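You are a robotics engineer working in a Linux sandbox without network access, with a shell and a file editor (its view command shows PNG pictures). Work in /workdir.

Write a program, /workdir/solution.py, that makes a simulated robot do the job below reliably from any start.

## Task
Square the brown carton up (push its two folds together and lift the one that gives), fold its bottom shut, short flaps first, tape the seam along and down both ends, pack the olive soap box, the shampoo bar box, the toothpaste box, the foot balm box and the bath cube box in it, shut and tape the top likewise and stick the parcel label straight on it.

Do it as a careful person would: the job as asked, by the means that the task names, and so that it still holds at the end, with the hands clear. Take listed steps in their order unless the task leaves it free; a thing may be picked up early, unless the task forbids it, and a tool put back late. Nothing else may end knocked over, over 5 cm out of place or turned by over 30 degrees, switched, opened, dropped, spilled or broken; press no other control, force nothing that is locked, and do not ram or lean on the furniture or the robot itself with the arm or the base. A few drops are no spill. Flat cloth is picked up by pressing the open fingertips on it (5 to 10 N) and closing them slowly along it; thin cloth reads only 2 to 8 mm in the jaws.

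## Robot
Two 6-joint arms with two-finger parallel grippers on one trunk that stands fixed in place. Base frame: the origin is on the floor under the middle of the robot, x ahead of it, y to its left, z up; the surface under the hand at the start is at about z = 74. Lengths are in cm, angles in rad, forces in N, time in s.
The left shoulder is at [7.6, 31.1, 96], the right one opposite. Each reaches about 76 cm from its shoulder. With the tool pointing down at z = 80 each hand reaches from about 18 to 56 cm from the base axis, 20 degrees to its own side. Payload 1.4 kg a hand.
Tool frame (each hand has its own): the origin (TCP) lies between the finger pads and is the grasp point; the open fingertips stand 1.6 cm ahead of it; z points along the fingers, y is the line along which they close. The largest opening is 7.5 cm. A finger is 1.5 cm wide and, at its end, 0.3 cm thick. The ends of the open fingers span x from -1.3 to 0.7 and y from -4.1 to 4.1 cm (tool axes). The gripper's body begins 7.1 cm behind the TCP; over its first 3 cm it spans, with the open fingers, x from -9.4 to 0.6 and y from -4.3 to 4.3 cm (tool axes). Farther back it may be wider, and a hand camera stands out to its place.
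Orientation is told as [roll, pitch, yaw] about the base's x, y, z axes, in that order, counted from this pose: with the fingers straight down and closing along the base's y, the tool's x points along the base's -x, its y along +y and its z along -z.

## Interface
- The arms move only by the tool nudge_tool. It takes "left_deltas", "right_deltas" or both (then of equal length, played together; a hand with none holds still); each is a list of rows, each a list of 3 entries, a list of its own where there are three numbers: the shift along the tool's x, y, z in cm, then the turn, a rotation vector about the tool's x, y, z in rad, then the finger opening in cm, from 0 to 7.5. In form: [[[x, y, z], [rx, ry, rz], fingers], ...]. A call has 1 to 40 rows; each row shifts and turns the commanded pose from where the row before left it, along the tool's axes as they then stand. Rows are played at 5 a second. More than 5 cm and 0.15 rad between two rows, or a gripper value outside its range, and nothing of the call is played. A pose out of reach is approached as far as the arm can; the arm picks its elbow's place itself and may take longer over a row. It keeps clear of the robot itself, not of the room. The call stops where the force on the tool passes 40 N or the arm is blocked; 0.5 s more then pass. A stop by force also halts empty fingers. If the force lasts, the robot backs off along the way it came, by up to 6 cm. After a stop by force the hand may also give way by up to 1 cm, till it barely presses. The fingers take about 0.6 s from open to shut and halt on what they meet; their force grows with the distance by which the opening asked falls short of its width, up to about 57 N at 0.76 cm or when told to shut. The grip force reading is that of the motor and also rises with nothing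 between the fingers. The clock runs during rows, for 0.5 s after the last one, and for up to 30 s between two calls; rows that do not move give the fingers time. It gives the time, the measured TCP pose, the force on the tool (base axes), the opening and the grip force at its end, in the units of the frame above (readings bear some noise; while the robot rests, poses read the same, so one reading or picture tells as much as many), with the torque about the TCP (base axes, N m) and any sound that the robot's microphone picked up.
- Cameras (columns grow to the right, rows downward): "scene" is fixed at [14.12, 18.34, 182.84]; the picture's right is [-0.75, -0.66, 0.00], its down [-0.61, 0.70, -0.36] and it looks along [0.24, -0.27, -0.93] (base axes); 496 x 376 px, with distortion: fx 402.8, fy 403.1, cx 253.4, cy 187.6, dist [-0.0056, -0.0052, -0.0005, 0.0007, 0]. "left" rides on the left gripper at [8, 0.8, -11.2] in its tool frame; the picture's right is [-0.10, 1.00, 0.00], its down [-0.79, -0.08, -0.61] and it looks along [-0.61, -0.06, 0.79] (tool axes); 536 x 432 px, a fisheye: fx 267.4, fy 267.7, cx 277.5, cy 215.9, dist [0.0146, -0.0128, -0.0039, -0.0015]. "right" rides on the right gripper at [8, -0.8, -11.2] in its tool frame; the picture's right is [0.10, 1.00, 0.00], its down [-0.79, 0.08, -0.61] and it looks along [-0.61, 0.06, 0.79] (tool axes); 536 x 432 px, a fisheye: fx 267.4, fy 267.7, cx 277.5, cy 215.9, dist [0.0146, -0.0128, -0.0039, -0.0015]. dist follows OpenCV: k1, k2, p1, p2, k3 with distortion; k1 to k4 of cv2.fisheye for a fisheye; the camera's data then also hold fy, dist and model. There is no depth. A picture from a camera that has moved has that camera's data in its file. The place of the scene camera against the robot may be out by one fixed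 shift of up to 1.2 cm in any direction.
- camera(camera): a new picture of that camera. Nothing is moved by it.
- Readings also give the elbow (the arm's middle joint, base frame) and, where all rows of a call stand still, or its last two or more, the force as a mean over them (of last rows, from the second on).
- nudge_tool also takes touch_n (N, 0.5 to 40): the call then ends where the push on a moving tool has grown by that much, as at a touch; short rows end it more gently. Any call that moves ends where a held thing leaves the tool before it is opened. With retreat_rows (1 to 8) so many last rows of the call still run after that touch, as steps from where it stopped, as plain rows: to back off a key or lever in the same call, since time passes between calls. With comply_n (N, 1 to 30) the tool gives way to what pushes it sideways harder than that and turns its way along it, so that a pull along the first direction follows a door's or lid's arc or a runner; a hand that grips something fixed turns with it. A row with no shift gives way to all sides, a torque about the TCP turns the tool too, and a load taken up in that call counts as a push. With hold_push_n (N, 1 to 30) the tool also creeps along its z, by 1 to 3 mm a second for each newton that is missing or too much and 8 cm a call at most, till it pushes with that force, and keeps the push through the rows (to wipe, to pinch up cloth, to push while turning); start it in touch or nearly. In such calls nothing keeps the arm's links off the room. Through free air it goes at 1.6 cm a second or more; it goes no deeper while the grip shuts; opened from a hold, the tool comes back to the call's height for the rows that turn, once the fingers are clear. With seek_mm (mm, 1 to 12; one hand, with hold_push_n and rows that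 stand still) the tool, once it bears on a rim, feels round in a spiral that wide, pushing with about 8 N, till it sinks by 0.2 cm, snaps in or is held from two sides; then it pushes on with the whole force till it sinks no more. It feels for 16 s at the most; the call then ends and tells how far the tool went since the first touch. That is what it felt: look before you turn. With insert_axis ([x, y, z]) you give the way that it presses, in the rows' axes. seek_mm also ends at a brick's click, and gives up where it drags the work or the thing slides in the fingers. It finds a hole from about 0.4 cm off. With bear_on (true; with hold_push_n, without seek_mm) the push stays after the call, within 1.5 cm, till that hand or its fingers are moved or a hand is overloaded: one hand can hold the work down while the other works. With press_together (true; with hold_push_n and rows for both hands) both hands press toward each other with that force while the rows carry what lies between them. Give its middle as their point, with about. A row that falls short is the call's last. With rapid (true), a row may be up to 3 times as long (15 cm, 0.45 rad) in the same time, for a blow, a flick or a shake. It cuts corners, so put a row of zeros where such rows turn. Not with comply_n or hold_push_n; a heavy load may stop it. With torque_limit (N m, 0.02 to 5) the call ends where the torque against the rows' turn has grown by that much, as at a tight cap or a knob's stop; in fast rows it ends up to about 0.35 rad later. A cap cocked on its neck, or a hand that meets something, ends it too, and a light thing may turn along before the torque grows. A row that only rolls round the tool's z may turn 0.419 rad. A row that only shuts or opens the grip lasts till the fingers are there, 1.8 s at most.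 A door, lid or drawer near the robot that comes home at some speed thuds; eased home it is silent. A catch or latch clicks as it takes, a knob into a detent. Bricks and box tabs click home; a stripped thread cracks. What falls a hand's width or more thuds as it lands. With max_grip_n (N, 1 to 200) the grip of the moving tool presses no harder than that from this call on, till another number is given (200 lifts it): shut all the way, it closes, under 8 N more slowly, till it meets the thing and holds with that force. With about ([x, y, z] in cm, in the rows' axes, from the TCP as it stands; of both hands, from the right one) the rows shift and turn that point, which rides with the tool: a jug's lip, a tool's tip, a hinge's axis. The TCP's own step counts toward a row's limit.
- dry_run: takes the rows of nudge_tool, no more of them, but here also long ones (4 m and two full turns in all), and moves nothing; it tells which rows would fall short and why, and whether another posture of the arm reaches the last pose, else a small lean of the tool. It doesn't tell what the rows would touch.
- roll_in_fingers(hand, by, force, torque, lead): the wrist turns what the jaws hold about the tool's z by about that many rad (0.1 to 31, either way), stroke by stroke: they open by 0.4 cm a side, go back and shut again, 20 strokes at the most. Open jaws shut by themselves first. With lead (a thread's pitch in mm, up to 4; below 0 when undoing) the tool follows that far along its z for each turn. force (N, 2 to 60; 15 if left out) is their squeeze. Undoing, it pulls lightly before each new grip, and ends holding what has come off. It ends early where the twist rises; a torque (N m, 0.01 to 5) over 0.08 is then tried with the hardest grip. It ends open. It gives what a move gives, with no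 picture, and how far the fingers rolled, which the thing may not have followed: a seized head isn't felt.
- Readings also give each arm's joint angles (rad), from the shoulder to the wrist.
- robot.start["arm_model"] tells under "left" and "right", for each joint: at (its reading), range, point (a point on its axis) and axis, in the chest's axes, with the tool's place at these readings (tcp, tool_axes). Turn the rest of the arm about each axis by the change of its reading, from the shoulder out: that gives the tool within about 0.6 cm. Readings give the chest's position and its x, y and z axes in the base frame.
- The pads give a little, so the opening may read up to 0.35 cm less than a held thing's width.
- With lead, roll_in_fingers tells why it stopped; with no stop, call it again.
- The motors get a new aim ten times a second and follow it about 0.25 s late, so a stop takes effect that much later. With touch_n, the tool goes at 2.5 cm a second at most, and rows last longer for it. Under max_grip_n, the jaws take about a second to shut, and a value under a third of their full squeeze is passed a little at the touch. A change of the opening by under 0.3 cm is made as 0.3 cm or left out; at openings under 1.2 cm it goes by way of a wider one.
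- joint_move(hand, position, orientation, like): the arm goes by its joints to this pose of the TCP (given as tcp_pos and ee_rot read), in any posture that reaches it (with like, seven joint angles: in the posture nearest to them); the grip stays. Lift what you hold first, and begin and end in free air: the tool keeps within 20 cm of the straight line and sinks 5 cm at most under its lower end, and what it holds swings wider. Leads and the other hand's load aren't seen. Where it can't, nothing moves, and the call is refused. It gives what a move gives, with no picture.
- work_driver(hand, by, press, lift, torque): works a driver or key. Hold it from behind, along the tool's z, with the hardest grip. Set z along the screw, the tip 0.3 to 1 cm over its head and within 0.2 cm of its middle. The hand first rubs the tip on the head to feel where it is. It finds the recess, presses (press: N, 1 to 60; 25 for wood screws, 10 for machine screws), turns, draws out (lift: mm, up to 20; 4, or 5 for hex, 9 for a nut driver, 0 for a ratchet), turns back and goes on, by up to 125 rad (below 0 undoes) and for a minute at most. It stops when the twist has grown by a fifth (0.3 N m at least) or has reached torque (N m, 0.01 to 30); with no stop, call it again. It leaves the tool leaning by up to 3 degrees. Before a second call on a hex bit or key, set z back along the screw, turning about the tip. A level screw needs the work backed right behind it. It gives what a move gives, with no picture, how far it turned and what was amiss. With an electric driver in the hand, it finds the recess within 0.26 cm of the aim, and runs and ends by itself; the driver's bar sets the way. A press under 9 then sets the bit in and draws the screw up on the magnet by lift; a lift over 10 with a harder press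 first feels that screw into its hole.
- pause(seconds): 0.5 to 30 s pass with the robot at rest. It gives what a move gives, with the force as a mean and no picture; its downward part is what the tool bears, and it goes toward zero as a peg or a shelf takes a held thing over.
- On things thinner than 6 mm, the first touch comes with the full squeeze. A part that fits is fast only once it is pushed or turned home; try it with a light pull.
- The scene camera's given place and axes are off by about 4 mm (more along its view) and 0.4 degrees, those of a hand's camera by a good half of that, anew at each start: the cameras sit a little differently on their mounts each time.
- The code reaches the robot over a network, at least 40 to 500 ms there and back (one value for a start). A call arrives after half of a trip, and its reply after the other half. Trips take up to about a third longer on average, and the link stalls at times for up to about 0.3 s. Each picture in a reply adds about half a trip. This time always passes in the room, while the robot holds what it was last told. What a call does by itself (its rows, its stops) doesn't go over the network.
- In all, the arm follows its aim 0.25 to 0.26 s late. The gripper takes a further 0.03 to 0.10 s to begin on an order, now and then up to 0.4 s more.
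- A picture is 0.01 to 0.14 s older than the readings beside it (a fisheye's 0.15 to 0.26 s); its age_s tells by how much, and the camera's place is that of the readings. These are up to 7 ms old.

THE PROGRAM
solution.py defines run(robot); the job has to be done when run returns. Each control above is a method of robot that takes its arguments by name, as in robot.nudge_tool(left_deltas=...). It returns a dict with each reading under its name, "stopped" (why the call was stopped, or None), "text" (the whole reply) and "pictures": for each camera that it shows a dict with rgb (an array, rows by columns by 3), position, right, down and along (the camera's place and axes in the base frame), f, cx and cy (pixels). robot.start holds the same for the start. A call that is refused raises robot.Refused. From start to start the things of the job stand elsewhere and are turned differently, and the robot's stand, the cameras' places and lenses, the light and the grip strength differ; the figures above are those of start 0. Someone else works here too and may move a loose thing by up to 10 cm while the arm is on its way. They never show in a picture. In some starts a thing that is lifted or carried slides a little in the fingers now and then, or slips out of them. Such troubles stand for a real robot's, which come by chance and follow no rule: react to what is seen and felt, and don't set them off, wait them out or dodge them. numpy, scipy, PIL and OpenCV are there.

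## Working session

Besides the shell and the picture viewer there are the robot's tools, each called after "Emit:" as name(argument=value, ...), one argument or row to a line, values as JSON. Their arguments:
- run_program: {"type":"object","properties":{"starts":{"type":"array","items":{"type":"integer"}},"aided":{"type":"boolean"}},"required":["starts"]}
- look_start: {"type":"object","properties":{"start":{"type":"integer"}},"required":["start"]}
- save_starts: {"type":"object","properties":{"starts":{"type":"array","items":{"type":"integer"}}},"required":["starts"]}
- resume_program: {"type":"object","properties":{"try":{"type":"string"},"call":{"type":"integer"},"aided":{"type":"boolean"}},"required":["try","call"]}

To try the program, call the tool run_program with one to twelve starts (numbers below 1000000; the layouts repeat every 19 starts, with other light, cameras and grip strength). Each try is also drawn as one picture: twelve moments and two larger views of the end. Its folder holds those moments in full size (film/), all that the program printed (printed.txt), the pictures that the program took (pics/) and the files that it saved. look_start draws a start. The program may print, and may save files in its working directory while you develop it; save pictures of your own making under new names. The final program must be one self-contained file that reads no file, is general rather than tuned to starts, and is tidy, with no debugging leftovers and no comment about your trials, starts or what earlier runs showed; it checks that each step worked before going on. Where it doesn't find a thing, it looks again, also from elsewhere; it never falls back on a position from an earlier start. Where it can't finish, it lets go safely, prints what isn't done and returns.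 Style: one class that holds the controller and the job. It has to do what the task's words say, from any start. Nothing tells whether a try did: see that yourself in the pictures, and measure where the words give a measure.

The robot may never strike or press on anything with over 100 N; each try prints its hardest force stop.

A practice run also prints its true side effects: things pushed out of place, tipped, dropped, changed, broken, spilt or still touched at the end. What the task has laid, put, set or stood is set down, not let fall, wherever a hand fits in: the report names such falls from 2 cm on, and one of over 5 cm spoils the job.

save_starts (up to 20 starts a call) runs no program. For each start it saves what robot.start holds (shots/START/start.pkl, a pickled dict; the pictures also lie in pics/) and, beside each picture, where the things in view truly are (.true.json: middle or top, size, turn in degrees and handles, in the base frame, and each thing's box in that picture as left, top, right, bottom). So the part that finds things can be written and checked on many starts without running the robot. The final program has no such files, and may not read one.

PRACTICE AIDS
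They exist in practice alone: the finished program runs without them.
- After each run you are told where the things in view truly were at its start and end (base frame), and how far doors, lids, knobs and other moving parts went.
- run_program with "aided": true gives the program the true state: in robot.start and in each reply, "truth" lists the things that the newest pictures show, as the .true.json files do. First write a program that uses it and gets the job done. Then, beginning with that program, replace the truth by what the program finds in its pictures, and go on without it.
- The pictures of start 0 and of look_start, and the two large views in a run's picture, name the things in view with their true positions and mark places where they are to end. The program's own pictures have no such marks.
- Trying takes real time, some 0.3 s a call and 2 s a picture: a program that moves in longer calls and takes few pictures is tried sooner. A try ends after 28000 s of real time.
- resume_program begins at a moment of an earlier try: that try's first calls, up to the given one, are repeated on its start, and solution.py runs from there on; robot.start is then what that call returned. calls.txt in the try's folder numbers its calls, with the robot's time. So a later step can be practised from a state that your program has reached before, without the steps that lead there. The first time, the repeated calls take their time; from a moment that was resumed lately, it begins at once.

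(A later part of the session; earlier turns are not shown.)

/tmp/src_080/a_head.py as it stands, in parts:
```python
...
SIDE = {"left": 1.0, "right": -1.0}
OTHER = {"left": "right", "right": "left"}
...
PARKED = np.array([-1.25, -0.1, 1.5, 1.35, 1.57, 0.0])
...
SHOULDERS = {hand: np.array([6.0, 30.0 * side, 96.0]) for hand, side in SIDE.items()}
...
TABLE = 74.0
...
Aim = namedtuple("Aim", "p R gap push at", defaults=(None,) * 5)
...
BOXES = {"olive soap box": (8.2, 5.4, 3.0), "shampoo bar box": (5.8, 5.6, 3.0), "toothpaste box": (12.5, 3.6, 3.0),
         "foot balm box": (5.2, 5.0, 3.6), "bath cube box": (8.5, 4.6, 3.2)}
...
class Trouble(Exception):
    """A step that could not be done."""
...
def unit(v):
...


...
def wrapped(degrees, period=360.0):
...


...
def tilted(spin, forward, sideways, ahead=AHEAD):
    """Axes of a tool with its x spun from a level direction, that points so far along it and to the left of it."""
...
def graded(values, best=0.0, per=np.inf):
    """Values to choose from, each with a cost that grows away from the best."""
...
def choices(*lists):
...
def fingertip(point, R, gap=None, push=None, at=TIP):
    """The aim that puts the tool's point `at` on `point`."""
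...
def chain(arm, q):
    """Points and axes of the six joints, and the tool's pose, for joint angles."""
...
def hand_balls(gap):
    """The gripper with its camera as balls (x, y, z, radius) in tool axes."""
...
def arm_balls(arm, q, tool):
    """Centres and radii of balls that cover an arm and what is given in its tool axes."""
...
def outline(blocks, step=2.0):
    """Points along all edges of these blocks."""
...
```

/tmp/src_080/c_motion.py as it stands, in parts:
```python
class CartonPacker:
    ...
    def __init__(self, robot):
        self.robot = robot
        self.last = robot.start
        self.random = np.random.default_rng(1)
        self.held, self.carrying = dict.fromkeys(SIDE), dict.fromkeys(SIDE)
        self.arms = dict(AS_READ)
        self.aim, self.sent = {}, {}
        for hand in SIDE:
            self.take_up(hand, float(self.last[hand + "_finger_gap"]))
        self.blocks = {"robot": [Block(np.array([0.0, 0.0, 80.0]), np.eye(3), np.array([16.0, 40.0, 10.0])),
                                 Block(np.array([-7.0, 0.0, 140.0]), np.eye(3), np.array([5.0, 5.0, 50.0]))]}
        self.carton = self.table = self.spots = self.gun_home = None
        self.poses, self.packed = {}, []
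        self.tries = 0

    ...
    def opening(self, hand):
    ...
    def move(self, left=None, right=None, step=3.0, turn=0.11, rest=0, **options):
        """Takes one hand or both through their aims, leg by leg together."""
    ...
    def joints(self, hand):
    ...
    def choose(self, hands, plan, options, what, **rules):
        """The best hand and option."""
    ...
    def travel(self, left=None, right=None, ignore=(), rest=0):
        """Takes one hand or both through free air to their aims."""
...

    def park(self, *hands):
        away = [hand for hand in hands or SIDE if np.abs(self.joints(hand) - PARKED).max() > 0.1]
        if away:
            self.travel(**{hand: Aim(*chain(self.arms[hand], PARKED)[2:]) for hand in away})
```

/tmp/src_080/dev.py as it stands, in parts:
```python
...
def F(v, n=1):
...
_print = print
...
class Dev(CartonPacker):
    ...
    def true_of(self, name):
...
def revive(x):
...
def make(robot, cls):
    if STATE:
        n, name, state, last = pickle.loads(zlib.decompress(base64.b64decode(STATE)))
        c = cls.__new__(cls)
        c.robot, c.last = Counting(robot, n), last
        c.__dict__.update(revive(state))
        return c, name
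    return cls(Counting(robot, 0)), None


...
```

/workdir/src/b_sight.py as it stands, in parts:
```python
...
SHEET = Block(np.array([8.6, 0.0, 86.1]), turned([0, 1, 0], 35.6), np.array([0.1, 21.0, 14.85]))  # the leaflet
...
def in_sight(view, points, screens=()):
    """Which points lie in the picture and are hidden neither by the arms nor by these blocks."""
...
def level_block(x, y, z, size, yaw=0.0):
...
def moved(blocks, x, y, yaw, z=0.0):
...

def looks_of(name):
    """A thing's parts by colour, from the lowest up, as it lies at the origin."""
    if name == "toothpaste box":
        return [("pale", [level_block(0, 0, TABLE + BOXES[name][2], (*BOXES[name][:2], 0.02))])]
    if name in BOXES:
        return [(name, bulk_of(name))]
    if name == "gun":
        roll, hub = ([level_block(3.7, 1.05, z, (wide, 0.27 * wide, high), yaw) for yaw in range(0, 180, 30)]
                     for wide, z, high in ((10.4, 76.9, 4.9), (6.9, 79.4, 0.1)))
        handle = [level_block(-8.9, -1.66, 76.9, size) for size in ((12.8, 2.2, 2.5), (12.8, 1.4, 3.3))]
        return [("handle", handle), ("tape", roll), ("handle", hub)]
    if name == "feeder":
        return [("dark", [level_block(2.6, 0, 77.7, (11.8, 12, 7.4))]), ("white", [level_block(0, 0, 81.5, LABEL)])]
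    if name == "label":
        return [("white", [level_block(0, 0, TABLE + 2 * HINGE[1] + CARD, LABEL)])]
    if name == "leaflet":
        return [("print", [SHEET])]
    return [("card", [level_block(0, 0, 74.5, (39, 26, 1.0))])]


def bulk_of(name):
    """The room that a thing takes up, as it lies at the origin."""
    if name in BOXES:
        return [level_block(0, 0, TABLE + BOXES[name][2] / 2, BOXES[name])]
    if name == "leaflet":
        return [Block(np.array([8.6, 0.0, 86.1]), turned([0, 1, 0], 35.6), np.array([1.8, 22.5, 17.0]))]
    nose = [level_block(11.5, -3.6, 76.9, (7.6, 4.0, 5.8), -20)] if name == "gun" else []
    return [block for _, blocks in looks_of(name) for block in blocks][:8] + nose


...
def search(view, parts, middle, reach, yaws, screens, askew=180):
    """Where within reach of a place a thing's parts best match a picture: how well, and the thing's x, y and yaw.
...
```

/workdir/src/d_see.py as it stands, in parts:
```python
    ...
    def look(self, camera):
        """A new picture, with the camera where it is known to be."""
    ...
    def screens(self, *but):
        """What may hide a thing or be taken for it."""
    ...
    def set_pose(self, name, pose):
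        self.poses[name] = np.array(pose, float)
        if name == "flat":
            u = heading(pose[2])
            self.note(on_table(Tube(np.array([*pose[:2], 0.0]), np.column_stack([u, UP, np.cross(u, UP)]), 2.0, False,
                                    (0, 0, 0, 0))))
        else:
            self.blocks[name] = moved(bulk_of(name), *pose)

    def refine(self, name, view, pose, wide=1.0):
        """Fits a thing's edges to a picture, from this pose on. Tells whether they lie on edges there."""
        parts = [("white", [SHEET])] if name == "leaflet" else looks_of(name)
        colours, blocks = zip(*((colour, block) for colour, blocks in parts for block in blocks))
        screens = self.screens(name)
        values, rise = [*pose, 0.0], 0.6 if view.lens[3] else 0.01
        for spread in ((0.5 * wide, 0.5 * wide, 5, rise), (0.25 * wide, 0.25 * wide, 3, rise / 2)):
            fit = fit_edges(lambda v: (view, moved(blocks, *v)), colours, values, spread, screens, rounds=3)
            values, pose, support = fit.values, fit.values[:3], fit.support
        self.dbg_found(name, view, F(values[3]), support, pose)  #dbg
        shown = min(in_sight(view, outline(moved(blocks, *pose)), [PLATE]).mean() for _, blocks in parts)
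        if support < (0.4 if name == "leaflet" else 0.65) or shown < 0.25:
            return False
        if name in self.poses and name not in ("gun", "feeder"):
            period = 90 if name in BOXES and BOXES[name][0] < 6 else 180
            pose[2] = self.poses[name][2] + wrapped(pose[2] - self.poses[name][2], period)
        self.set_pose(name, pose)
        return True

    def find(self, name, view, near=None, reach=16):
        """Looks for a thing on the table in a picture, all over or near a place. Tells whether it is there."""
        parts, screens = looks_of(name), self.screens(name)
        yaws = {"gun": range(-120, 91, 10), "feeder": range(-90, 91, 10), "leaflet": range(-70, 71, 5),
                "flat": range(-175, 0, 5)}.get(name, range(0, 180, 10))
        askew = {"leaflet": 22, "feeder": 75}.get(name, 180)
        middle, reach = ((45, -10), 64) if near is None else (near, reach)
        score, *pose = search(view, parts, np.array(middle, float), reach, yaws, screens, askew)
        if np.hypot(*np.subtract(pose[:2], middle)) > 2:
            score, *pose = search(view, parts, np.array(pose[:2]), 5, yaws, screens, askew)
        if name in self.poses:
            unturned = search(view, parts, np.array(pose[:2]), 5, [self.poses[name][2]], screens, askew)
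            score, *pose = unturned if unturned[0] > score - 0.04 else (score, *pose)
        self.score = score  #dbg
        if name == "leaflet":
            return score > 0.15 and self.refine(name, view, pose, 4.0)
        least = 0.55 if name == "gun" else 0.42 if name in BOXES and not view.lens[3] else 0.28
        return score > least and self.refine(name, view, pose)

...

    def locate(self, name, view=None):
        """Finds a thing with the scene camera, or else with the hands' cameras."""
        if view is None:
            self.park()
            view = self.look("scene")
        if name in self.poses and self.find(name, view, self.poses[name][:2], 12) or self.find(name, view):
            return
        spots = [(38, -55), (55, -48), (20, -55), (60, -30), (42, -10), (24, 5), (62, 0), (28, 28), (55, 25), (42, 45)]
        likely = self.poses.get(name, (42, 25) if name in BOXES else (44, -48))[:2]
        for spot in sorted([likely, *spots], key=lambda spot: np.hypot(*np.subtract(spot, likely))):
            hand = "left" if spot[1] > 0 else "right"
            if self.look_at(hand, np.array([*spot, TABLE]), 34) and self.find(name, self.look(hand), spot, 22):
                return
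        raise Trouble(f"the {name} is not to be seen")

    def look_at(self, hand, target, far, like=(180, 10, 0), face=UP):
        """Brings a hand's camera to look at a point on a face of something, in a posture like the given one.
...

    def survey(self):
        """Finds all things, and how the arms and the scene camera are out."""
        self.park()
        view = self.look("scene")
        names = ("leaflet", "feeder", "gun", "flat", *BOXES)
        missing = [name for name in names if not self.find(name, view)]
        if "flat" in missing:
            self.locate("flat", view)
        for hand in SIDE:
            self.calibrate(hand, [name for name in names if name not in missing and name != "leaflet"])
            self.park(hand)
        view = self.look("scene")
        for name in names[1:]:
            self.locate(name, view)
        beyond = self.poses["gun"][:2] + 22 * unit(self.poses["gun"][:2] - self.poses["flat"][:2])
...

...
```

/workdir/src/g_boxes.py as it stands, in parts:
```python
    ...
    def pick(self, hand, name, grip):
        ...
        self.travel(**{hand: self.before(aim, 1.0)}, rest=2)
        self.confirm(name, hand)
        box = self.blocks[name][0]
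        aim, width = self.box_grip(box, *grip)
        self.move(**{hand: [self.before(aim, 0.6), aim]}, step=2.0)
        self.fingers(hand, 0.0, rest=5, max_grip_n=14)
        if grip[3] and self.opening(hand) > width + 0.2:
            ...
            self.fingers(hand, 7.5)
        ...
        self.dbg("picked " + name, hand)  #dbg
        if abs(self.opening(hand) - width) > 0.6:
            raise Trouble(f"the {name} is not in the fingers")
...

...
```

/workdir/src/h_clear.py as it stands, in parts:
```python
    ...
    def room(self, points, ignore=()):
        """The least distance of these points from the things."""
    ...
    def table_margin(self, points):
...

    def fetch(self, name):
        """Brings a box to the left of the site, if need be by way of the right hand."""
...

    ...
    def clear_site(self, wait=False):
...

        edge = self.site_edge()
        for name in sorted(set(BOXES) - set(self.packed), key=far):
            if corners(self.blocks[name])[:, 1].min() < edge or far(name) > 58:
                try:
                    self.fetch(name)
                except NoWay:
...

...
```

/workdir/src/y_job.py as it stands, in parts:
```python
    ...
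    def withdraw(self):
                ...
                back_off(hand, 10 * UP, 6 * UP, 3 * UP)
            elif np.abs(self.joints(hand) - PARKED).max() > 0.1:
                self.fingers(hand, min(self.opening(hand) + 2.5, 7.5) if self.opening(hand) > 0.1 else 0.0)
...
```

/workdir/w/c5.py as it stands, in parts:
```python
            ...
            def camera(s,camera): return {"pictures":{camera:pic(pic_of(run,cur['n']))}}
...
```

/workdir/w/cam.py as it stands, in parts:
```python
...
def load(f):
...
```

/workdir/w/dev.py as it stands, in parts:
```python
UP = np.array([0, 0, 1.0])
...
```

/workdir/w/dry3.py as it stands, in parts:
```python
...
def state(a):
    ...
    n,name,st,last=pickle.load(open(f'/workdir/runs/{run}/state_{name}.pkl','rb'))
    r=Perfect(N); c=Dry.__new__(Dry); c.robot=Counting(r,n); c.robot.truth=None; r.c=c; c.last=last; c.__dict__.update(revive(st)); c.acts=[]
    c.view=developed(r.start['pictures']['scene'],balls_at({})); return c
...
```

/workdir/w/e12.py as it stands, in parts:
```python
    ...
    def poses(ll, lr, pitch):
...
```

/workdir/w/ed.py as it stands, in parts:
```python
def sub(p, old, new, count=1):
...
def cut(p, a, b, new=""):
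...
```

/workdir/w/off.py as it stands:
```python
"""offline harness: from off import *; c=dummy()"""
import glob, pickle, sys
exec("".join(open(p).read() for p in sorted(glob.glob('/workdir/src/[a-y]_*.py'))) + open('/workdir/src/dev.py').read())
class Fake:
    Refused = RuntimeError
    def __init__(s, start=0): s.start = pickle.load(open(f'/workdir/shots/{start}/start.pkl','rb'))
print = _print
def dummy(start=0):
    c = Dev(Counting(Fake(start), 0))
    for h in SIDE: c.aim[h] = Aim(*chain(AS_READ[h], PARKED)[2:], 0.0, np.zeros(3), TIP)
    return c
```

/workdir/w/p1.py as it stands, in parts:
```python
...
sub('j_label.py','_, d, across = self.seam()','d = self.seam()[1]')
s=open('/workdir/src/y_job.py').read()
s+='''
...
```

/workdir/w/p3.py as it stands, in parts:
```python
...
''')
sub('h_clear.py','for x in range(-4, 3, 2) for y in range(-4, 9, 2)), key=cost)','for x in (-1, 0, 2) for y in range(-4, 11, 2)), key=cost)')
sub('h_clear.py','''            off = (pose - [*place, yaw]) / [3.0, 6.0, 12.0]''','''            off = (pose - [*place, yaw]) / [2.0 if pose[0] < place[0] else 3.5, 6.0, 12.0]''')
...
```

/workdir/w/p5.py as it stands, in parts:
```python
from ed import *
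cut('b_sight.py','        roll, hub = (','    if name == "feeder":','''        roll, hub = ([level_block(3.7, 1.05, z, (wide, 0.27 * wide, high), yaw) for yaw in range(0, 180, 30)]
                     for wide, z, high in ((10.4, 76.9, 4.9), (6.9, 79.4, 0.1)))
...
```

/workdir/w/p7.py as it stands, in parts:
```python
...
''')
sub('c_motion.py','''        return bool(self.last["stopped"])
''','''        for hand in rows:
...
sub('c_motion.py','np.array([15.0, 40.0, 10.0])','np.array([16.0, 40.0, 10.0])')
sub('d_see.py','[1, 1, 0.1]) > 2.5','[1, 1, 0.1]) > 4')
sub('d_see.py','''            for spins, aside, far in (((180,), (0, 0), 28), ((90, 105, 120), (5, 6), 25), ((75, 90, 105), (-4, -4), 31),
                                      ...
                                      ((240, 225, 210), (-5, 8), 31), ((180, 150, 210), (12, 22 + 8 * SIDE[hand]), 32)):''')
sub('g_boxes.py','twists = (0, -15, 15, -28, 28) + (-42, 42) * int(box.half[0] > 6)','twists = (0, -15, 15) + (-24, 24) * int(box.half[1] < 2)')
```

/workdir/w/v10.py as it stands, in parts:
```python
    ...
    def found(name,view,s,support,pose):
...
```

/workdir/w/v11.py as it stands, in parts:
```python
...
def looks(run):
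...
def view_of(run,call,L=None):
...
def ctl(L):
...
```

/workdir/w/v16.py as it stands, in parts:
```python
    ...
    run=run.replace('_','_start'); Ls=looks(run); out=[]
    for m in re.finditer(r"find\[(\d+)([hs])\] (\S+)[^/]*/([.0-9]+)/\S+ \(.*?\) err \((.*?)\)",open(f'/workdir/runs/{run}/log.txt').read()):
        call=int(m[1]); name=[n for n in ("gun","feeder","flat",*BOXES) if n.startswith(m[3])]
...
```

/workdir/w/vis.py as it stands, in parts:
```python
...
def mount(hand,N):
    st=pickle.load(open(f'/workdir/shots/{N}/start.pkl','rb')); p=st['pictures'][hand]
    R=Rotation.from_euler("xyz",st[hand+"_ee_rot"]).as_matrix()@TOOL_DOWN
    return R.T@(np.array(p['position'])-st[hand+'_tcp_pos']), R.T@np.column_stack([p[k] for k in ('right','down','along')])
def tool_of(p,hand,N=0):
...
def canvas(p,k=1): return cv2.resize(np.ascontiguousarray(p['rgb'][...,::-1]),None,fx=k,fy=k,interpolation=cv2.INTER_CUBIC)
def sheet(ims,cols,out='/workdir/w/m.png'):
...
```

Emit:
save_starts(
  starts=[340,341,342,343,344,345,346,347,348,349,350,351,352,353,354,355,356,357,358,359],
)

```text
shots/340: start.pkl, pics/000_scene.true.json, pics/000_right.true.json, pics/000_left.true.json
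shots/341: start.pkl, pics/000_scene.true.json, pics/000_right.true.json, pics/000_left.true.json
shots/342: start.pkl, pics/000_scene.true.json, pics/000_right.true.json, pics/000_left.true.json
shots/343: start.pkl, pics/000_scene.true.json, pics/000_right.true.json, pics/000_left.true.json
shots/344: start.pkl, pics/000_scene.true.json, pics/000_right.true.json, pics/000_left.true.json
shots/345: start.pkl, pics/000_scene.true.json, pics/000_right.true.json, pics/000_left.true.json
shots/346: start.pkl, pics/000_scene.true.json, pics/000_right.true.json, pics/000_left.true.json
shots/347: start.pkl, pics/000_scene.true.json, pics/000_right.true.json, pics/000_left.true.json
shots/348: start.pkl, pics/000_scene.true.json, pics/000_right.true.json, pics/000_left.true.json
shots/349: start.pkl, pics/000_scene.true.json, pics/000_right.true.json, pics/000_left.true.json
shots/350: start.pkl, pics/000_scene.true.json, pics/000_right.true.json, pics/000_left.true.json
shots/351: start.pkl, pics/000_scene.true.json, pics/000_right.true.json, pics/000_left.true.json
shots/352: start.pkl, pics/000_scene.true.json, pics/000_right.true.json, pics/000_left.true.json
shots/353: start.pkl, pics/000_scene.true.json, pics/000_right.true.json, pics/000_left.true.json
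shots/354: start.pkl, pics/000_scene.true.json, pics/000_right.true.json, pics/000_left.true.json
shots/355: start.pkl, pics/000_scene.true.json, pics/000_right.true.json, pics/000_left.true.json
shots/356: start.pkl, pics/000_scene.true.json, pics/000_right.true.json, pics/000_left.true.json
shots/357: start.pkl, pics/000_scene.true.json, pics/000_right.true.json, pics/000_left.true.json
shots/358: start.pkl, pics/000_scene.true.json, pics/000_right.true.json, pics/000_left.true.json
shots/359: start.pkl, pics/000_scene.true.json, pics/000_right.true.json, pics/000_left.true.json
```

Emit:
save_starts(
  starts=[360,361,362,363,364,365,366,367,368,369,370,371,372,373,374,375,376,377,378,379],
)

```text
shots/360: start.pkl, pics/000_scene.true.json, pics/000_right.true.json, pics/000_left.true.json
shots/361: start.pkl, pics/000_scene.true.json, pics/000_right.true.json, pics/000_left.true.json
shots/362: start.pkl, pics/000_scene.true.json, pics/000_right.true.json, pics/000_left.true.json
shots/363: start.pkl, pics/000_scene.true.json, pics/000_right.true.json, pics/000_left.true.json
shots/364: start.pkl, pics/000_scene.true.json, pics/000_right.true.json, pics/000_left.true.json
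shots/365: start.pkl, pics/000_scene.true.json, pics/000_right.true.json, pics/000_left.true.json
shots/366: start.pkl, pics/000_scene.true.json, pics/000_right.true.json, pics/000_left.true.json
shots/367: start.pkl, pics/000_scene.true.json, pics/000_right.true.json, pics/000_left.true.json
shots/368: start.pkl, pics/000_scene.true.json, pics/000_right.true.json, pics/000_left.true.json
shots/369: start.pkl, pics/000_scene.true.json, pics/000_right.true.json, pics/000_left.true.json
shots/370: start.pkl, pics/000_scene.true.json, pics/000_right.true.json, pics/000_left.true.json
shots/371: start.pkl, pics/000_scene.true.json, pics/000_right.true.json, pics/000_left.true.json
shots/372: start.pkl, pics/000_scene.true.json, pics/000_right.true.json, pics/000_left.true.json
shots/373: start.pkl, pics/000_scene.true.json, pics/000_right.true.json, pics/000_left.true.json
shots/374: start.pkl, pics/000_scene.true.json, pics/000_right.true.json, pics/000_left.true.json
shots/375: start.pkl, pics/000_scene.true.json, pics/000_right.true.json, pics/000_left.true.json
shots/376: start.pkl, pics/000_scene.true.json, pics/000_right.true.json, pics/000_left.true.json
shots/377: start.pkl, pics/000_scene.true.json, pics/000_right.true.json, pics/000_left.true.json
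shots/378: start.pkl, pics/000_scene.true.json, pics/000_right.true.json, pics/000_left.true.json
shots/379: start.pkl, pics/000_scene.true.json, pics/000_right.true.json, pics/000_left.true.json
```

```bash
cd /workdir/w; cat > /tmp/t.py <<'EOF'
from vis import *
from off import _print
rows=[]
for N in [*range(19),*range(300,380)]:
    p=pickle.load(open(f'/workdir/shots/{N}/start.pkl','rb'))['pictures']['scene']
    off=np.array(p['position'])-[41,-4,84]; ang=np.degrees(np.arccos(unit(off)[2]))
    rows.append((ang,N,p))
rows.sort(key=lambda r:-r[0])
for ang,N,p in rows[:22]: _print(N,N%19,F(p['position'],0),f"{ang:.0f} deg, f={p['f']:.0f}", p['rgb'].shape, f"px/cm {p['f']/np.linalg.norm(np.array(p['position'])-[41,-4,74]):.1f}")
_print(np.round([r[0] for r in rows]))
ims=[]
for ang,N,p in rows[:9]:
    im=canvas(p); cv2.putText(im,str(N),(5,20),0,0.7,(0,255,255),2); ims.append(im)
sheet(ims,3)
EOF
PYTHONPATH=.:$PYTHONPATH python3 /tmp/t.py
```

```text
311 7 (-38 166 224) 53 deg, f=506 (376, 496, 3) px/cm 2.1
309 5 (27 -83 148) 52 deg, f=432 (376, 496, 3) px/cm 4.0
366 5 (21 64 166) 41 deg, f=506 (376, 496, 3) px/cm 4.4
302 17 (12 50 168) 36 deg, f=353 (376, 496, 3) px/cm 3.1
353 11 (16 35 178) 26 deg, f=396 (376, 496, 3) px/cm 3.5
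337 14 (6 32 185) 26 deg, f=506 (376, 496, 3) px/cm 4.2
358 16 (19 37 182) 25 deg, f=423 (376, 496, 3) px/cm 3.6
379 18 (2 20 181) 25 deg, f=506 (376, 496, 3) px/cm 4.3
2 2 (29 41 183) 25 deg, f=427 (376, 496, 3) px/cm 3.6
345 3 (15 35 185) 25 deg, f=326 (376, 496, 3) px/cm 2.7
315 11 (19 34 179) 25 deg, f=392 (376, 496, 3) px/cm 3.4
303 18 (2 16 182) 24 deg, f=506 (376, 496, 3) px/cm 4.3
7 7 (3 36 209) 24 deg, f=498 (376, 496, 3) px/cm 3.4
341 18 (13 29 181) 24 deg, f=492 (376, 496, 3) px/cm 4.3
322 18 (7 22 182) 24 deg, f=506 (376, 496, 3) px/cm 4.4
313 9 (17 31 182) 24 deg, f=393 (376, 496, 3) px/cm 3.4
335 12 (-3 -35 210) 23 deg, f=506 (376, 496, 3) px/cm 3.5
11 11 (5 36 212) 23 deg, f=506 (376, 496, 3) px/cm 3.4
347 5 (29 36 185) 23 deg, f=410 (376, 496, 3) px/cm 3.5
377 16 (32 36 185) 22 deg, f=337 (376, 496, 3) px/cm 2.8
340 17 (34 -39 172) 22 deg, f=455 (376, 496, 3) px/cm 4.3
13 13 (25 32 183) 22 deg, f=406 (376, 496, 3) px/cm 3.5
[53. 52. 41. 36. 26. 26. 25. 25. 25. 25. 25. 24. 24. 24. 24. 24. 23. 23.
 23. 22. 22. 22. 22. 21. 21. 21. 21. 21. 20. 20. 20. 20. 20. 20. 20. 19.
 19. 19. 19. 19. 19. 19. 18. 18. 18. 18. 18. 17. 17. 17. 17. 17. 17. 16.
 16. 16. 16. 16. 16. 16. 16. 16. 15. 15. 15. 15. 15. 15. 15. 15. 14. 14.
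 14. 14. 14. 13. 13. 13. 13. 13. 12. 12. 12. 12. 12. 12. 12. 12. 12. 12.
 11. 11. 11. 10.  9.  8.  8.  6.  6.]
```

View /workdir/w/m.png

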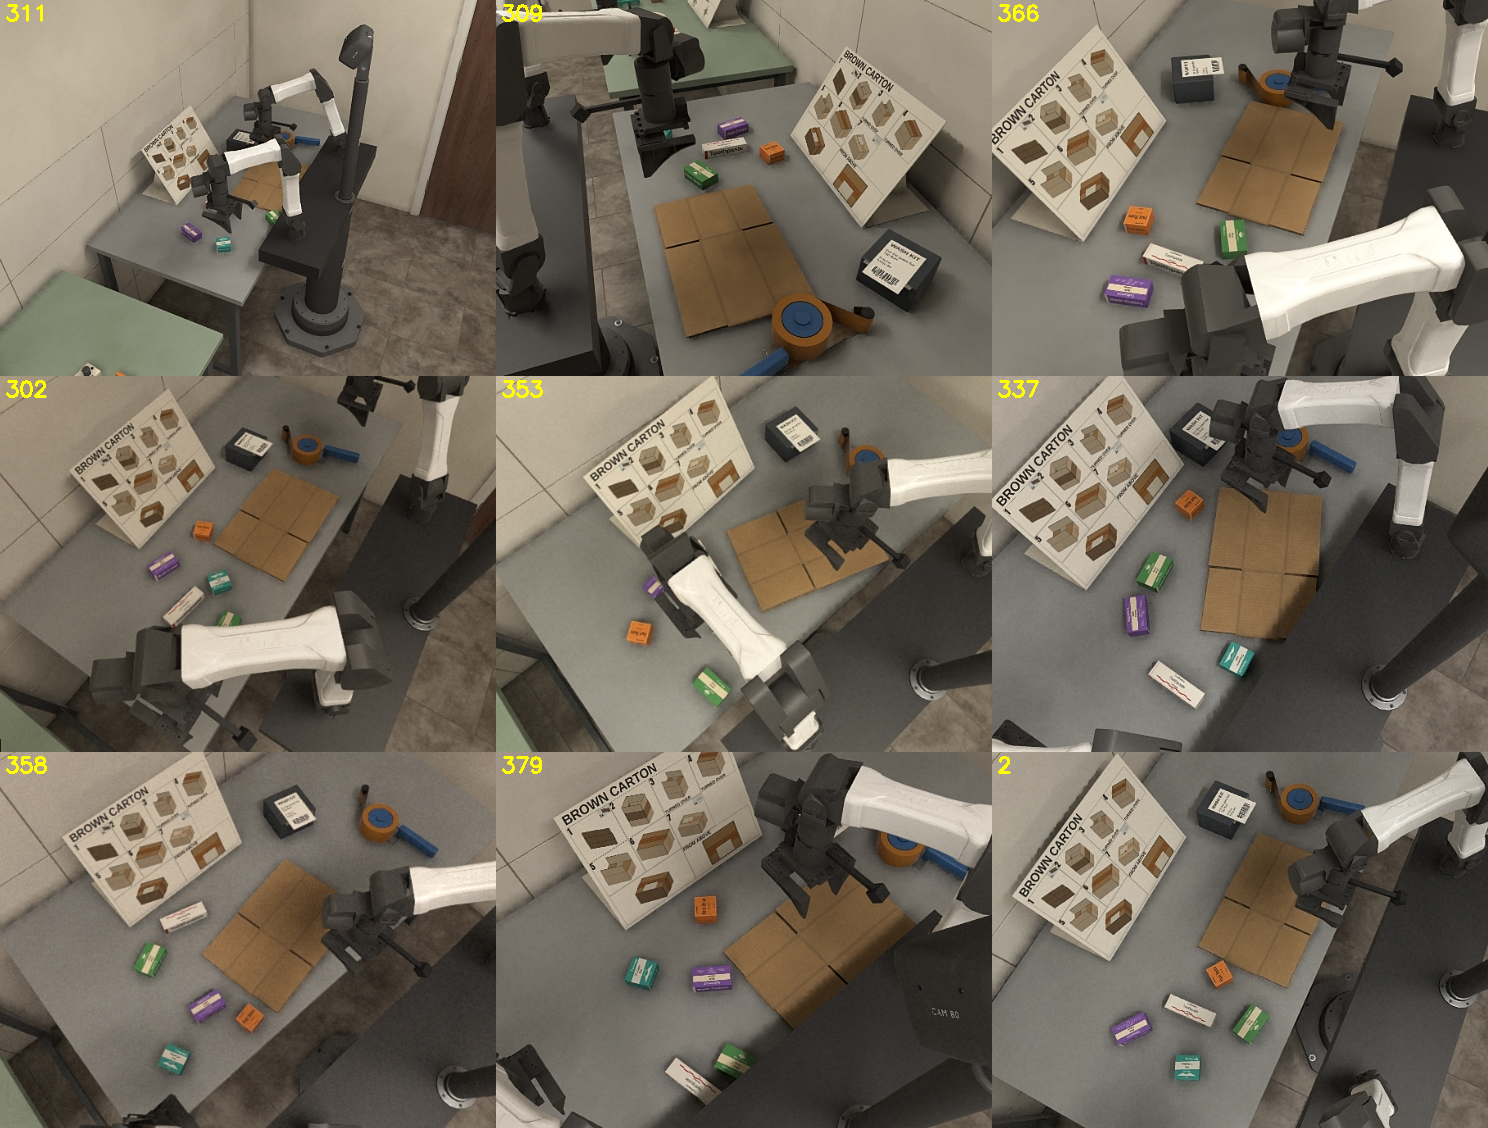

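```bash
cd /workdir; cat > /tmp/p.py <<'EOF'
from ed import *
# parking
sub("c_motion.py", "        self.poses, self.packed = {}, []\n", "        self.poses, self.sizes, self.parked, self.packed = {}, dict(BOXES), dict.fromkeys(SIDE, PARKED), []\n")
cut("c_motion.py", "    def park(self", "            self.travel(**{hand: Aim(*chain(self.arms[hand], PARKED)", '''    def is_parked(self, hand):
        return np.abs(self.joints(hand) - self.parked[hand]).max() < 0.1

    def park(self, *hands):
        away = [hand for hand in hands or SIDE if not self.is_parked(hand)]
        if away:
''')
sub("c_motion.py", "chain(self.arms[hand], PARKED)[2:]", "chain(self.arms[hand], self.parked[hand])[2:]")
sub("y_job.py", "elif np.abs(self.joints(hand) - PARKED).max() > 0.1:", "elif not self.is_parked(hand):")
sub("d_see.py", '''    def survey(self):
        """Finds all things, and how the arms and the scene camera are out."""
        self.park()
''', '''    def choose_parking(self):
        """Chooses for each arm the posture at rest in which it hides least of the table from the scene camera."""
        view = self.look("scene")
        grid = np.array([(x, y, TABLE + 5) for x in range(20, 75, 5) for y in range(-60, 46, 5)])

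        def worth(hand, q):
            centres, radii = arm_balls(self.arms[hand], q, hand_balls(7.5))
            return in_sight(view._replace(balls=np.column_stack([centres, radii + 2.5])), grid).sum() + 3 * q[0]

        for hand in SIDE:
            postures = [np.array([swing, *PARKED[1:]]) for swing in (PARKED[0], -1.6, -1.95, -2.3)]
            self.parked[hand] = max(postures, key=functools.partial(worth, hand))

    def survey(self):
        """Finds all things, and how the arms and the scene camera are out."""
        self.choose_parking()
        self.park()
''')
# stances
sub("b_sight.py", '''def looks_of(name):
    """A thing's parts by colour, from the lowest up, as it lies at the origin."""''', '''def stances(name):
    """The length, width and height of a box for each face that it may have come to rest on."""
    if name not in BOXES or name == "toothpaste box":
        return [BOXES.get(name)]
    long, wide, thick = BOXES[name]
    return [(long, wide, thick), (long, thick, wide), (wide, thick, long)][:2 + (long > 6)]


def looks_of(name, size=None):
    """A thing's parts by colour, from the lowest up, as it lies at the origin."""''')
sub("b_sight.py", "        return [(name, bulk_of(name))]", "        return [(name, bulk_of(name, size))]")
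sub("b_sight.py", "def bulk_of(name):", "def bulk_of(name, size=None):")
sub("b_sight.py", "        return [level_block(0, 0, TABLE + BOXES[name][2] / 2, BOXES[name])]", "        size = size or BOXES[name]\n        return [level_block(0, 0, TABLE + size[2] / 2, size)]")
sub("d_see.py", "moved(bulk_of(name), *pose)", "moved(bulk_of(name, self.sizes.get(name)), *pose)")
sub("d_see.py", '''    def refine(self, name, view, pose, wide=1.0):''', '''    def refine(self, name, view, pose, wide=1.0, size=None):''')
sub("d_see.py", '''        parts = [("white", [SHEET])] if name == "leaflet" else looks_of(name)
''', '''        size = size or self.sizes.get(name)
        parts = [("white", [SHEET])] if name == "leaflet" else looks_of(name, size)
''')
sub("d_see.py", '''            period = 90 if name in BOXES and BOXES[name][0] < 6 else 180
            pose[2] = self.poses[name][2] + wrapped(pose[2] - self.poses[name][2], period)
''', '''            period = 90 if size and size[0] < size[1] + 0.5 else 180
            pose[2] = self.poses[name][2] + wrapped(pose[2] - self.poses[name][2], period)
        self.sizes[name] = size
''')
cut("d_see.py", "        parts, screens = looks_of(name), self.screens(name)", "    def locate(", '''        screens, found = self.screens(name), []
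        yaws = {"gun": range(-120, 91, 10), "feeder": range(-90, 91, 10), "leaflet": range(-70, 71, 5),
                "flat": range(-175, 0, 5)}.get(name, range(0, 180, 10))
        askew = {"leaflet": 22, "feeder": 75}.get(name, 180)
        middle, reach = ((45, -10), 64) if near is None else (near, reach)
        for k, size in enumerate(stances(name)[:3 if self.tries else 1]):
            parts = looks_of(name, size)
            score, *pose = search(view, parts, np.array(middle, float), reach, yaws, screens, askew)
            if np.hypot(*np.subtract(pose[:2], middle)) > 2:
                score, *pose = search(view, parts, np.array(pose[:2]), 5, yaws, screens, askew)
            if name in self.poses:
                unturned = search(view, parts, np.array(pose[:2]), 5, [self.poses[name][2]], screens, askew)
                score, *pose = unturned if unturned[0] > score - 0.04 else (score, *pose)
            found.append((score - 0.04 * (k > 0), pose, size))
        self.score = max(found)[0]; self.scores = [f[0] for f in found]  #dbg
        least = {"leaflet": 0.15, "gun": 0.55}.get(name, 0.42 if name in BOXES and not view.lens[3] else 0.28)
        return any(score > least and self.refine(name, view, pose, 4.0 if name == "leaflet" else 1.0, size)
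                   for score, pose, size in sorted(found, reverse=True))

    def confirm(self, name, camera):
        """Takes a last look at a thing before the hand goes for it."""
        before, view = self.poses[name], self.look(camera)
        doubtful = self.tries and name in BOXES
        if not (doubtful and self.find(name, view, before[:2], 12) or self.refine(name, view, before, 1.6)
                or self.find(name, view, before[:2], 12)):
            raise Trouble(f"the {name} is not where it was")
        if np.linalg.norm((self.poses[name] - before) * [1, 1, 0.1]) > 4:
            raise Trouble(f"the {name} has been moved")

''')
EOF
cd w; PYTHONPATH=.:$PYTHONPATH python3 /tmp/p.py; cd ..; python3 build.py w/e42.py; grep -n "def dummy" -A8 w/off.py; grep -n "TROUBLE\|find.*olive" runs/080_start232/log.txt | cut -c1-150 | tail -22
```

```text
8:def dummy(start=0):
9-    c = Dev(Counting(Fake(start), 0))
10-    for h in SIDE: c.aim[h] = Aim(*chain(AS_READ[h], PARKED)[2:], 0.0, np.zeros(3), TIP)
11-    return c
283:   find[307h] olive s 0.44/0.56/(0.1) (55 31 -182) err (3.2 -0.6 7.7)
284:   find[309h] olive s 0.34/0.67/(-0.0) (54 32 75) err (2.2 0.5 85.1)
291:   find[313h] olive s 0.00/0.52/(0.4) (54 35 -100) err (1.9 2.6 90.0)
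292:   find[313h] olive s 0.61/0.82/(-3.2) (54 38 -100) err (2.2 6.1 89.5)
296:!! TROUBLE p3 317 the olive soap box has been moved | None | confirm < pick < pack < pack_box
302:   find[318s] olive s 0.00/0.24/(-0.0) (53 38 -103) err (1.8 5.8 87.4)
303:   find[320h] olive s 0.50/0.71/(1.1) (55 31 -5) err (3.0 -0.7 4.8)
310:   find[324h] olive s 0.00/0.44/(-0.4) (54 32 -181) err (2.7 -0.4 9.5)
311:   find[324h] olive s 0.66/0.71/(-0.5) (56 30 81) err (3.8 -1.6 -89.4)
315:!! TROUBLE p3 328 the olive soap box has been moved | None | confirm < pick < pack < pack_box
321:   find[329s] olive s 0.00/0.39/(-0.0) (54 31 -97) err (2.7 -0.7 -87.0)
322:   find[331h] olive s 0.49/0.50/(-0.4) (57 31 -96) err (5.4 -1.1 -86.5)
323:   find[333h] olive s 0.46/0.40/(-0.4) (57 32 -101) err (5.5 0.0 88.7)
324:   find[335h] olive s 0.34/0.68/(-0.0) (54 32 -105) err (2.2 0.5 85.3)
331:   find[339h] olive s 0.00/0.52/(0.3) (53 35 -100) err (1.7 2.7 -89.6)
332:   find[339h] olive s 0.61/0.86/(-3.2) (53 38 -100) err (1.8 6.0 89.7)
336:!! TROUBLE p3 343 the olive soap box has been moved | None | confirm < pick < pack < pack_box
342:   find[344s] olive s 0.00/0.25/(-0.0) (53 37 -101) err (1.5 5.3 88.6)
343:   find[346h] olive s 0.54/0.77/(1.2) (54 31 -4) err (2.7 -0.6 5.6)
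350:   find[350h] olive s 0.00/0.40/(-0.5) (54 32 -179) err (2.7 -0.3 11.1)
351:   find[350h] olive s 0.64/0.81/(-1.2) (56 31 80) err (4.3 -1.4 90.0)
355:!! TROUBLE p3 354 the olive soap box has been moved | None | confirm < pick < pack < pack_box
```

```bash
cd /workdir/w; cat > /tmp/t.py <<'EOF'
from v11 import *
from off import _print
import off; off.print=lambda *a: None
def test(run,call,name,L):
    p,v,l=view_of(run,call,L); c=ctl(l); c.tries=1
    t=c.true_of(name)
    if t is None: return
    rec=[]
    c.dbg_found=lambda n,view,rise,sup,pose: rec.append(f"{sup:.2f}/{rise}")
    ok=c.find(name,v,c.poses.get(name,t)[:2],12)
    z=[x for x in l[6] if x['name']==name][0]['centre'][2]
    _print(run[-3:],call,l[1][0],name[:5],z,F(c.scores,2),*rec,ok,stances(name).index(c.sizes[name]),c.off(name,c.poses[name]))
L=looks('080_start232')
for call in (307,309,313,318,320,324,329,331,333,335,339): test('080_start232',call,'olive soap box',L)
for run in ('080_start231','080_start235'):
    L=looks(run)
    for line in open(f'/workdir/runs/{run}/log.txt'):
        m=re.match(r"   find\[(\d+)(h|s)\] (oliv|sham|foot|bath)",line)
        if m and (m[2]=='h' or 30<int(m[1])<52): test(run,int(m[1]),[n for n in BOXES if n.startswith(m[3])][0],L)
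EOF
PYTHONPATH=.:$PYTHONPATH python3 /tmp/t.py
```

```text
232 307 l olive 78.1 (0.44 0.37 0.57) 0.95/(-0.2) True 2 err (0.6 -0.5 89.8)
232 309 l olive 78.1 (0.37 0.32 0.44) 0.93/(-0.0) True 2 err (0.7 -0.4 -89.6)
232 313 l olive 78.1 (0.61 0.71 0.72) 0.99/(-0.1) True 2 err (0.4 -0.2 89.9)
232 318 s olive 78.1 (0.42 0.48 0.64) 0.98/(-0.0) True 2 err (0.3 -0.0 89.6)
232 320 l olive 78.1 (0.50 0.46 0.57) 0.95/(-0.0) True 2 err (0.5 -0.6 89.7)
232 324 l olive 78.1 (0.66 0.55 0.68) 0.95/(-0.0) True 2 err (0.4 -0.6 89.5)
232 329 s olive 78.1 (0.42 0.48 0.64) 0.98/(-0.0) True 2 err (0.3 -0.0 -89.9)
232 331 l olive 78.1 (0.49 0.42 0.61) 0.95/(-0.1) True 2 err (0.5 -0.6 -89.5)
232 333 l olive 78.1 (0.45 0.38 0.55) 0.95/(-0.2) True 2 err (0.6 -0.5 89.7)
232 335 l olive 78.1 (0.39 0.32 0.45) 0.93/(-0.1) True 2 err (0.7 -0.4 -89.5)
232 339 l olive 78.1 (0.61 0.71 0.72) 0.98/(-0.1) True 2 err (0.4 -0.2 -90.0)
231 49 s olive 75.5 (0.49 0.38 0.41) 0.94/(0.0) True 0 err (1.1 0.5 0.1)
231 49 s shamp 75.5 (0.56 0.46) 0.95/(0.0) True 0 err (1.1 0.6 0.5)
231 49 s foot  75.8 (0.65 0.61) 1.00/(-0.0) True 0 err (1.3 0.7 4.7)
231 49 s bath  75.6 (0.50 0.31 0.34) 0.89/(-0.0) True 0 err (1.4 0.5 -2.0)
231 51 l bath  75.6 (0.57 0.36 0.49) 0.97/(-0.4) True 0 err (0.7 0.5 -0.7)
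231 236 l shamp 75.5 (0.56 0.39) 0.83/(-0.5) True 0 err (0.7 0.1 2.1)
231 254 l foot  75.8 (0.70 0.57) 0.92/(-1.0) True 0 err (0.6 -0.2 0.2)
231 272 l olive 75.5 (0.52 0.29 0.30) 0.95/(-0.2) True 0 err (0.9 0.6 0.2)
231 290 l bath  75.6 (0.56 0.37 0.48) 0.99/(-0.4) True 0 err (0.9 0.4 -0.5)
235 51 r olive 75.5 (-0.00 -0.04 -0.04) False 0 err (-1.0 0.8 -0.2)
235 51 r shamp 75.5 (-0.00 -0.04) False 0 err (-0.8 1.0 -1.2)
235 51 r foot  75.8 (0.00 -0.04) False 0 err (-0.8 0.6 -0.8)
235 51 r bath  75.6 (-0.00 -0.04 -0.04) False 0 err (-0.6 0.8 2.1)
235 65 l olive 75.5 (0.52 0.40 0.32) 0.88/(0.6) True 0 err (-1.3 0.4 -0.5)
235 83 l foot  75.8 (0.75 0.69) 0.95/(-0.9) True 0 err (-0.5 -0.0 1.4)
235 261 l shamp 75.5 (0.54 0.36) 0.87/(-0.7) True 0 err (-1.6 0.2 2.7)
235 279 l foot  75.8 (0.69 0.60) 0.97/(-0.9) True 0 err (-0.6 1.2 2.4)
235 297 l olive 75.5 (0.55 0.27 0.37) 0.95/(-0.4) True 0 err (-1.6 0.9 0.0)
235 315 l bath  75.6 (0.56 0.37 0.46) 0.96/(-0.5) True 0 err (-1.3 0.8 0.1)
```

```bash
cd /workdir; cat > /tmp/p.py <<'EOF'
from ed import *
sub("g_boxes.py", """        self.confirm(name, hand)
        box = self.blocks[name][0]
""", """        self.confirm(name, hand)
        if self.sizes[name] != BOXES[name]:
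            raise Trouble(f"the {name} stands on edge")
        box = self.blocks[name][0]
""")
sub("g_boxes.py", "if abs(self.opening(hand) - width) > 0.6:", "if not -0.8 < self.opening(hand) - width < 0.6:")
sub("h_clear.py", '''    def fetch(self, name):''', '''    def topple(self, name):
        """Pushes over a box that has come to stand on edge."""
        nearer = min(SIDE, key=lambda hand: np.linalg.norm(self.blocks[name][0].centre - SHOULDERS[hand]))
        if self.look_at(nearer, self.blocks[name][0].centre, 26):
            self.confirm(name, nearer)
        box = self.blocks[name][0]
        if self.sizes[name] == BOXES[name]:
            return

        def cost(side):
            fallen = box._replace(centre=box.centre + side * (box.half[2] + 2.5) * box.R[:, 1], half=box.half[[0, 2, 2]])
            points = outline([fallen], 3.0)
            return max(2 - self.room(points, (name,)), 0) + max(3 - self.table_margin(points[:, :2]), 0)

        def plan(_, side, *posture):
            way = side * box.R[:, 1]
            spot = box.centre + (box.half[2] - 0.9) * UP - box.half[1] * way
            return [fingertip(spot + ahead * way + z * UP, tilted(*posture, way), 0.0)
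                    for ahead, z in ((-2.5, 4), (-2.5, 0), (5.5, 0), (3.5, 4))]

        options = choices([(cost(side), side) for side in (1, -1)], graded(range(0, 360, 45)),
                          graded(range(0, 61, 15), 30, 40), graded(range(-50, 51, 25), 0, 80))
        hand, option = self.choose(SIDE, plan, options, "lay the " + name + " flat", ignore=(name,))
        aims = plan(hand, *option)
        self.park(OTHER[hand])
        self.travel(**{hand: aims[0]})
        self.move(**{hand: aims[1:]}, step=1.2)
        self.locate(name)

    def fetch(self, name):''')
sub("h_clear.py", """key=far):
            if corners""", """key=far):
            if self.sizes[name] != BOXES[name]:
                self.topple(name)
            if corners""")
sub("dev.py", """        c.__dict__.update(revive(state))
        return c, name""", """        c.__dict__.update(sizes=dict(BOXES), parked=dict.fromkeys(SIDE, PARKED))
        c.__dict__.update(revive(state))
        return c, name""")
EOF
cd w; PYTHONPATH=.:$PYTHONPATH python3 /tmp/p.py; sed -i 's/c.last=last; c.__dict__.update(revive(st))/c.last=last; c.__dict__.update(sizes=dict(BOXES), parked=dict.fromkeys(SIDE, PARKED)); c.__dict__.update(revive(st))/' dry3.py; cd ..; cat w/e42.py; cat build.py; grep -n "==\|TROUBLE" runs/080_start232/log.txt | cut -c1-150 | sed -n 7,12p;  grep -n "==\|TROUBLE" runs/080_start240/log.txt | cut -c1-150 | sed -n 7,22p
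```

```text
def run(robot):
    stages(robot)
"""usage: build.py extra.py [state.pkl]   (dev build)  |  build.py final"""
import sys, glob, base64, zlib, pickle
parts = sorted(glob.glob('/workdir/src/[a-y]_*.py'))
s = "".join(open(p).read() for p in parts)
if sys.argv[1] == 'final':
    s += open('/workdir/src/z_run.py').read()
    s = ''.join(l for l in s.splitlines(True) if '#dbg' not in l)
else:
    st = ''
    if len(sys.argv) > 2:
        raw = open(sys.argv[2], 'rb').read()
        st = base64.b64encode(zlib.compress(raw)).decode()
        print('resume at call', pickle.loads(raw)[:2])
    s += open('/workdir/src/dev.py').read() + f"\nSTATE = '{st}'\n" + open(sys.argv[1]).read()
compile(s, 'solution.py', 'exec')
open('/workdir/solution.py', 'w').write(s)
242:== p1 call 273 t=684
261:== p2 call 291 t=722
274:!! TROUBLE p3 302 the olive soap box has slipped out of the fingers | None | play < play < move < travel
296:!! TROUBLE p3 317 the olive soap box has been moved | None | confirm < pick < pack < pack_box
315:!! TROUBLE p3 328 the olive soap box has been moved | None | confirm < pick < pack < pack_box
336:!! TROUBLE p3 343 the olive soap box has been moved | None | confirm < pick < pack < pack_box
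240:== p1 call 273 t=646
258:== p2 call 291 t=681
277:!! TROUBLE p3 313 the olive soap box does not go down into the carton | None | pack < pack_box < pack_box < attempt
303:!! TROUBLE p3 336 the olive soap box does not go down into the carton | None | pack < pack_box < pack_box < attempt
330:== p3 call 355 t=803
348:!! TROUBLE p4 377 the bath cube box does not go down into the carton | None | pack < pack_box < pack_box < attempt
374:== p4 call 396 t=879
395:== p5 call 414 t=913
450:!! TROUBLE fold2 455 a long flap does not go down | None | fold_down < shut_long_flaps < fold_shut < attempt
459:!! TROUBLE fold2 465 the carton's flaps are not in the fingers | None | lead_by_flaps < swing_round < bring_to < fold_shut
468:!! TROUBLE fold2 475 the carton's flaps are not in the fingers | None | lead_by_flaps < swing_round < bring_to < fold_shut
477:!! TROUBLE fold2 485 the carton's flaps are not in the fingers | None | lead_by_flaps < swing_round < bring_to < fold_shut
486:!! TROUBLE fold2 495 the carton's flaps are not in the fingers | None | lead_by_flaps < swing_round < bring_to < fold_shut
```

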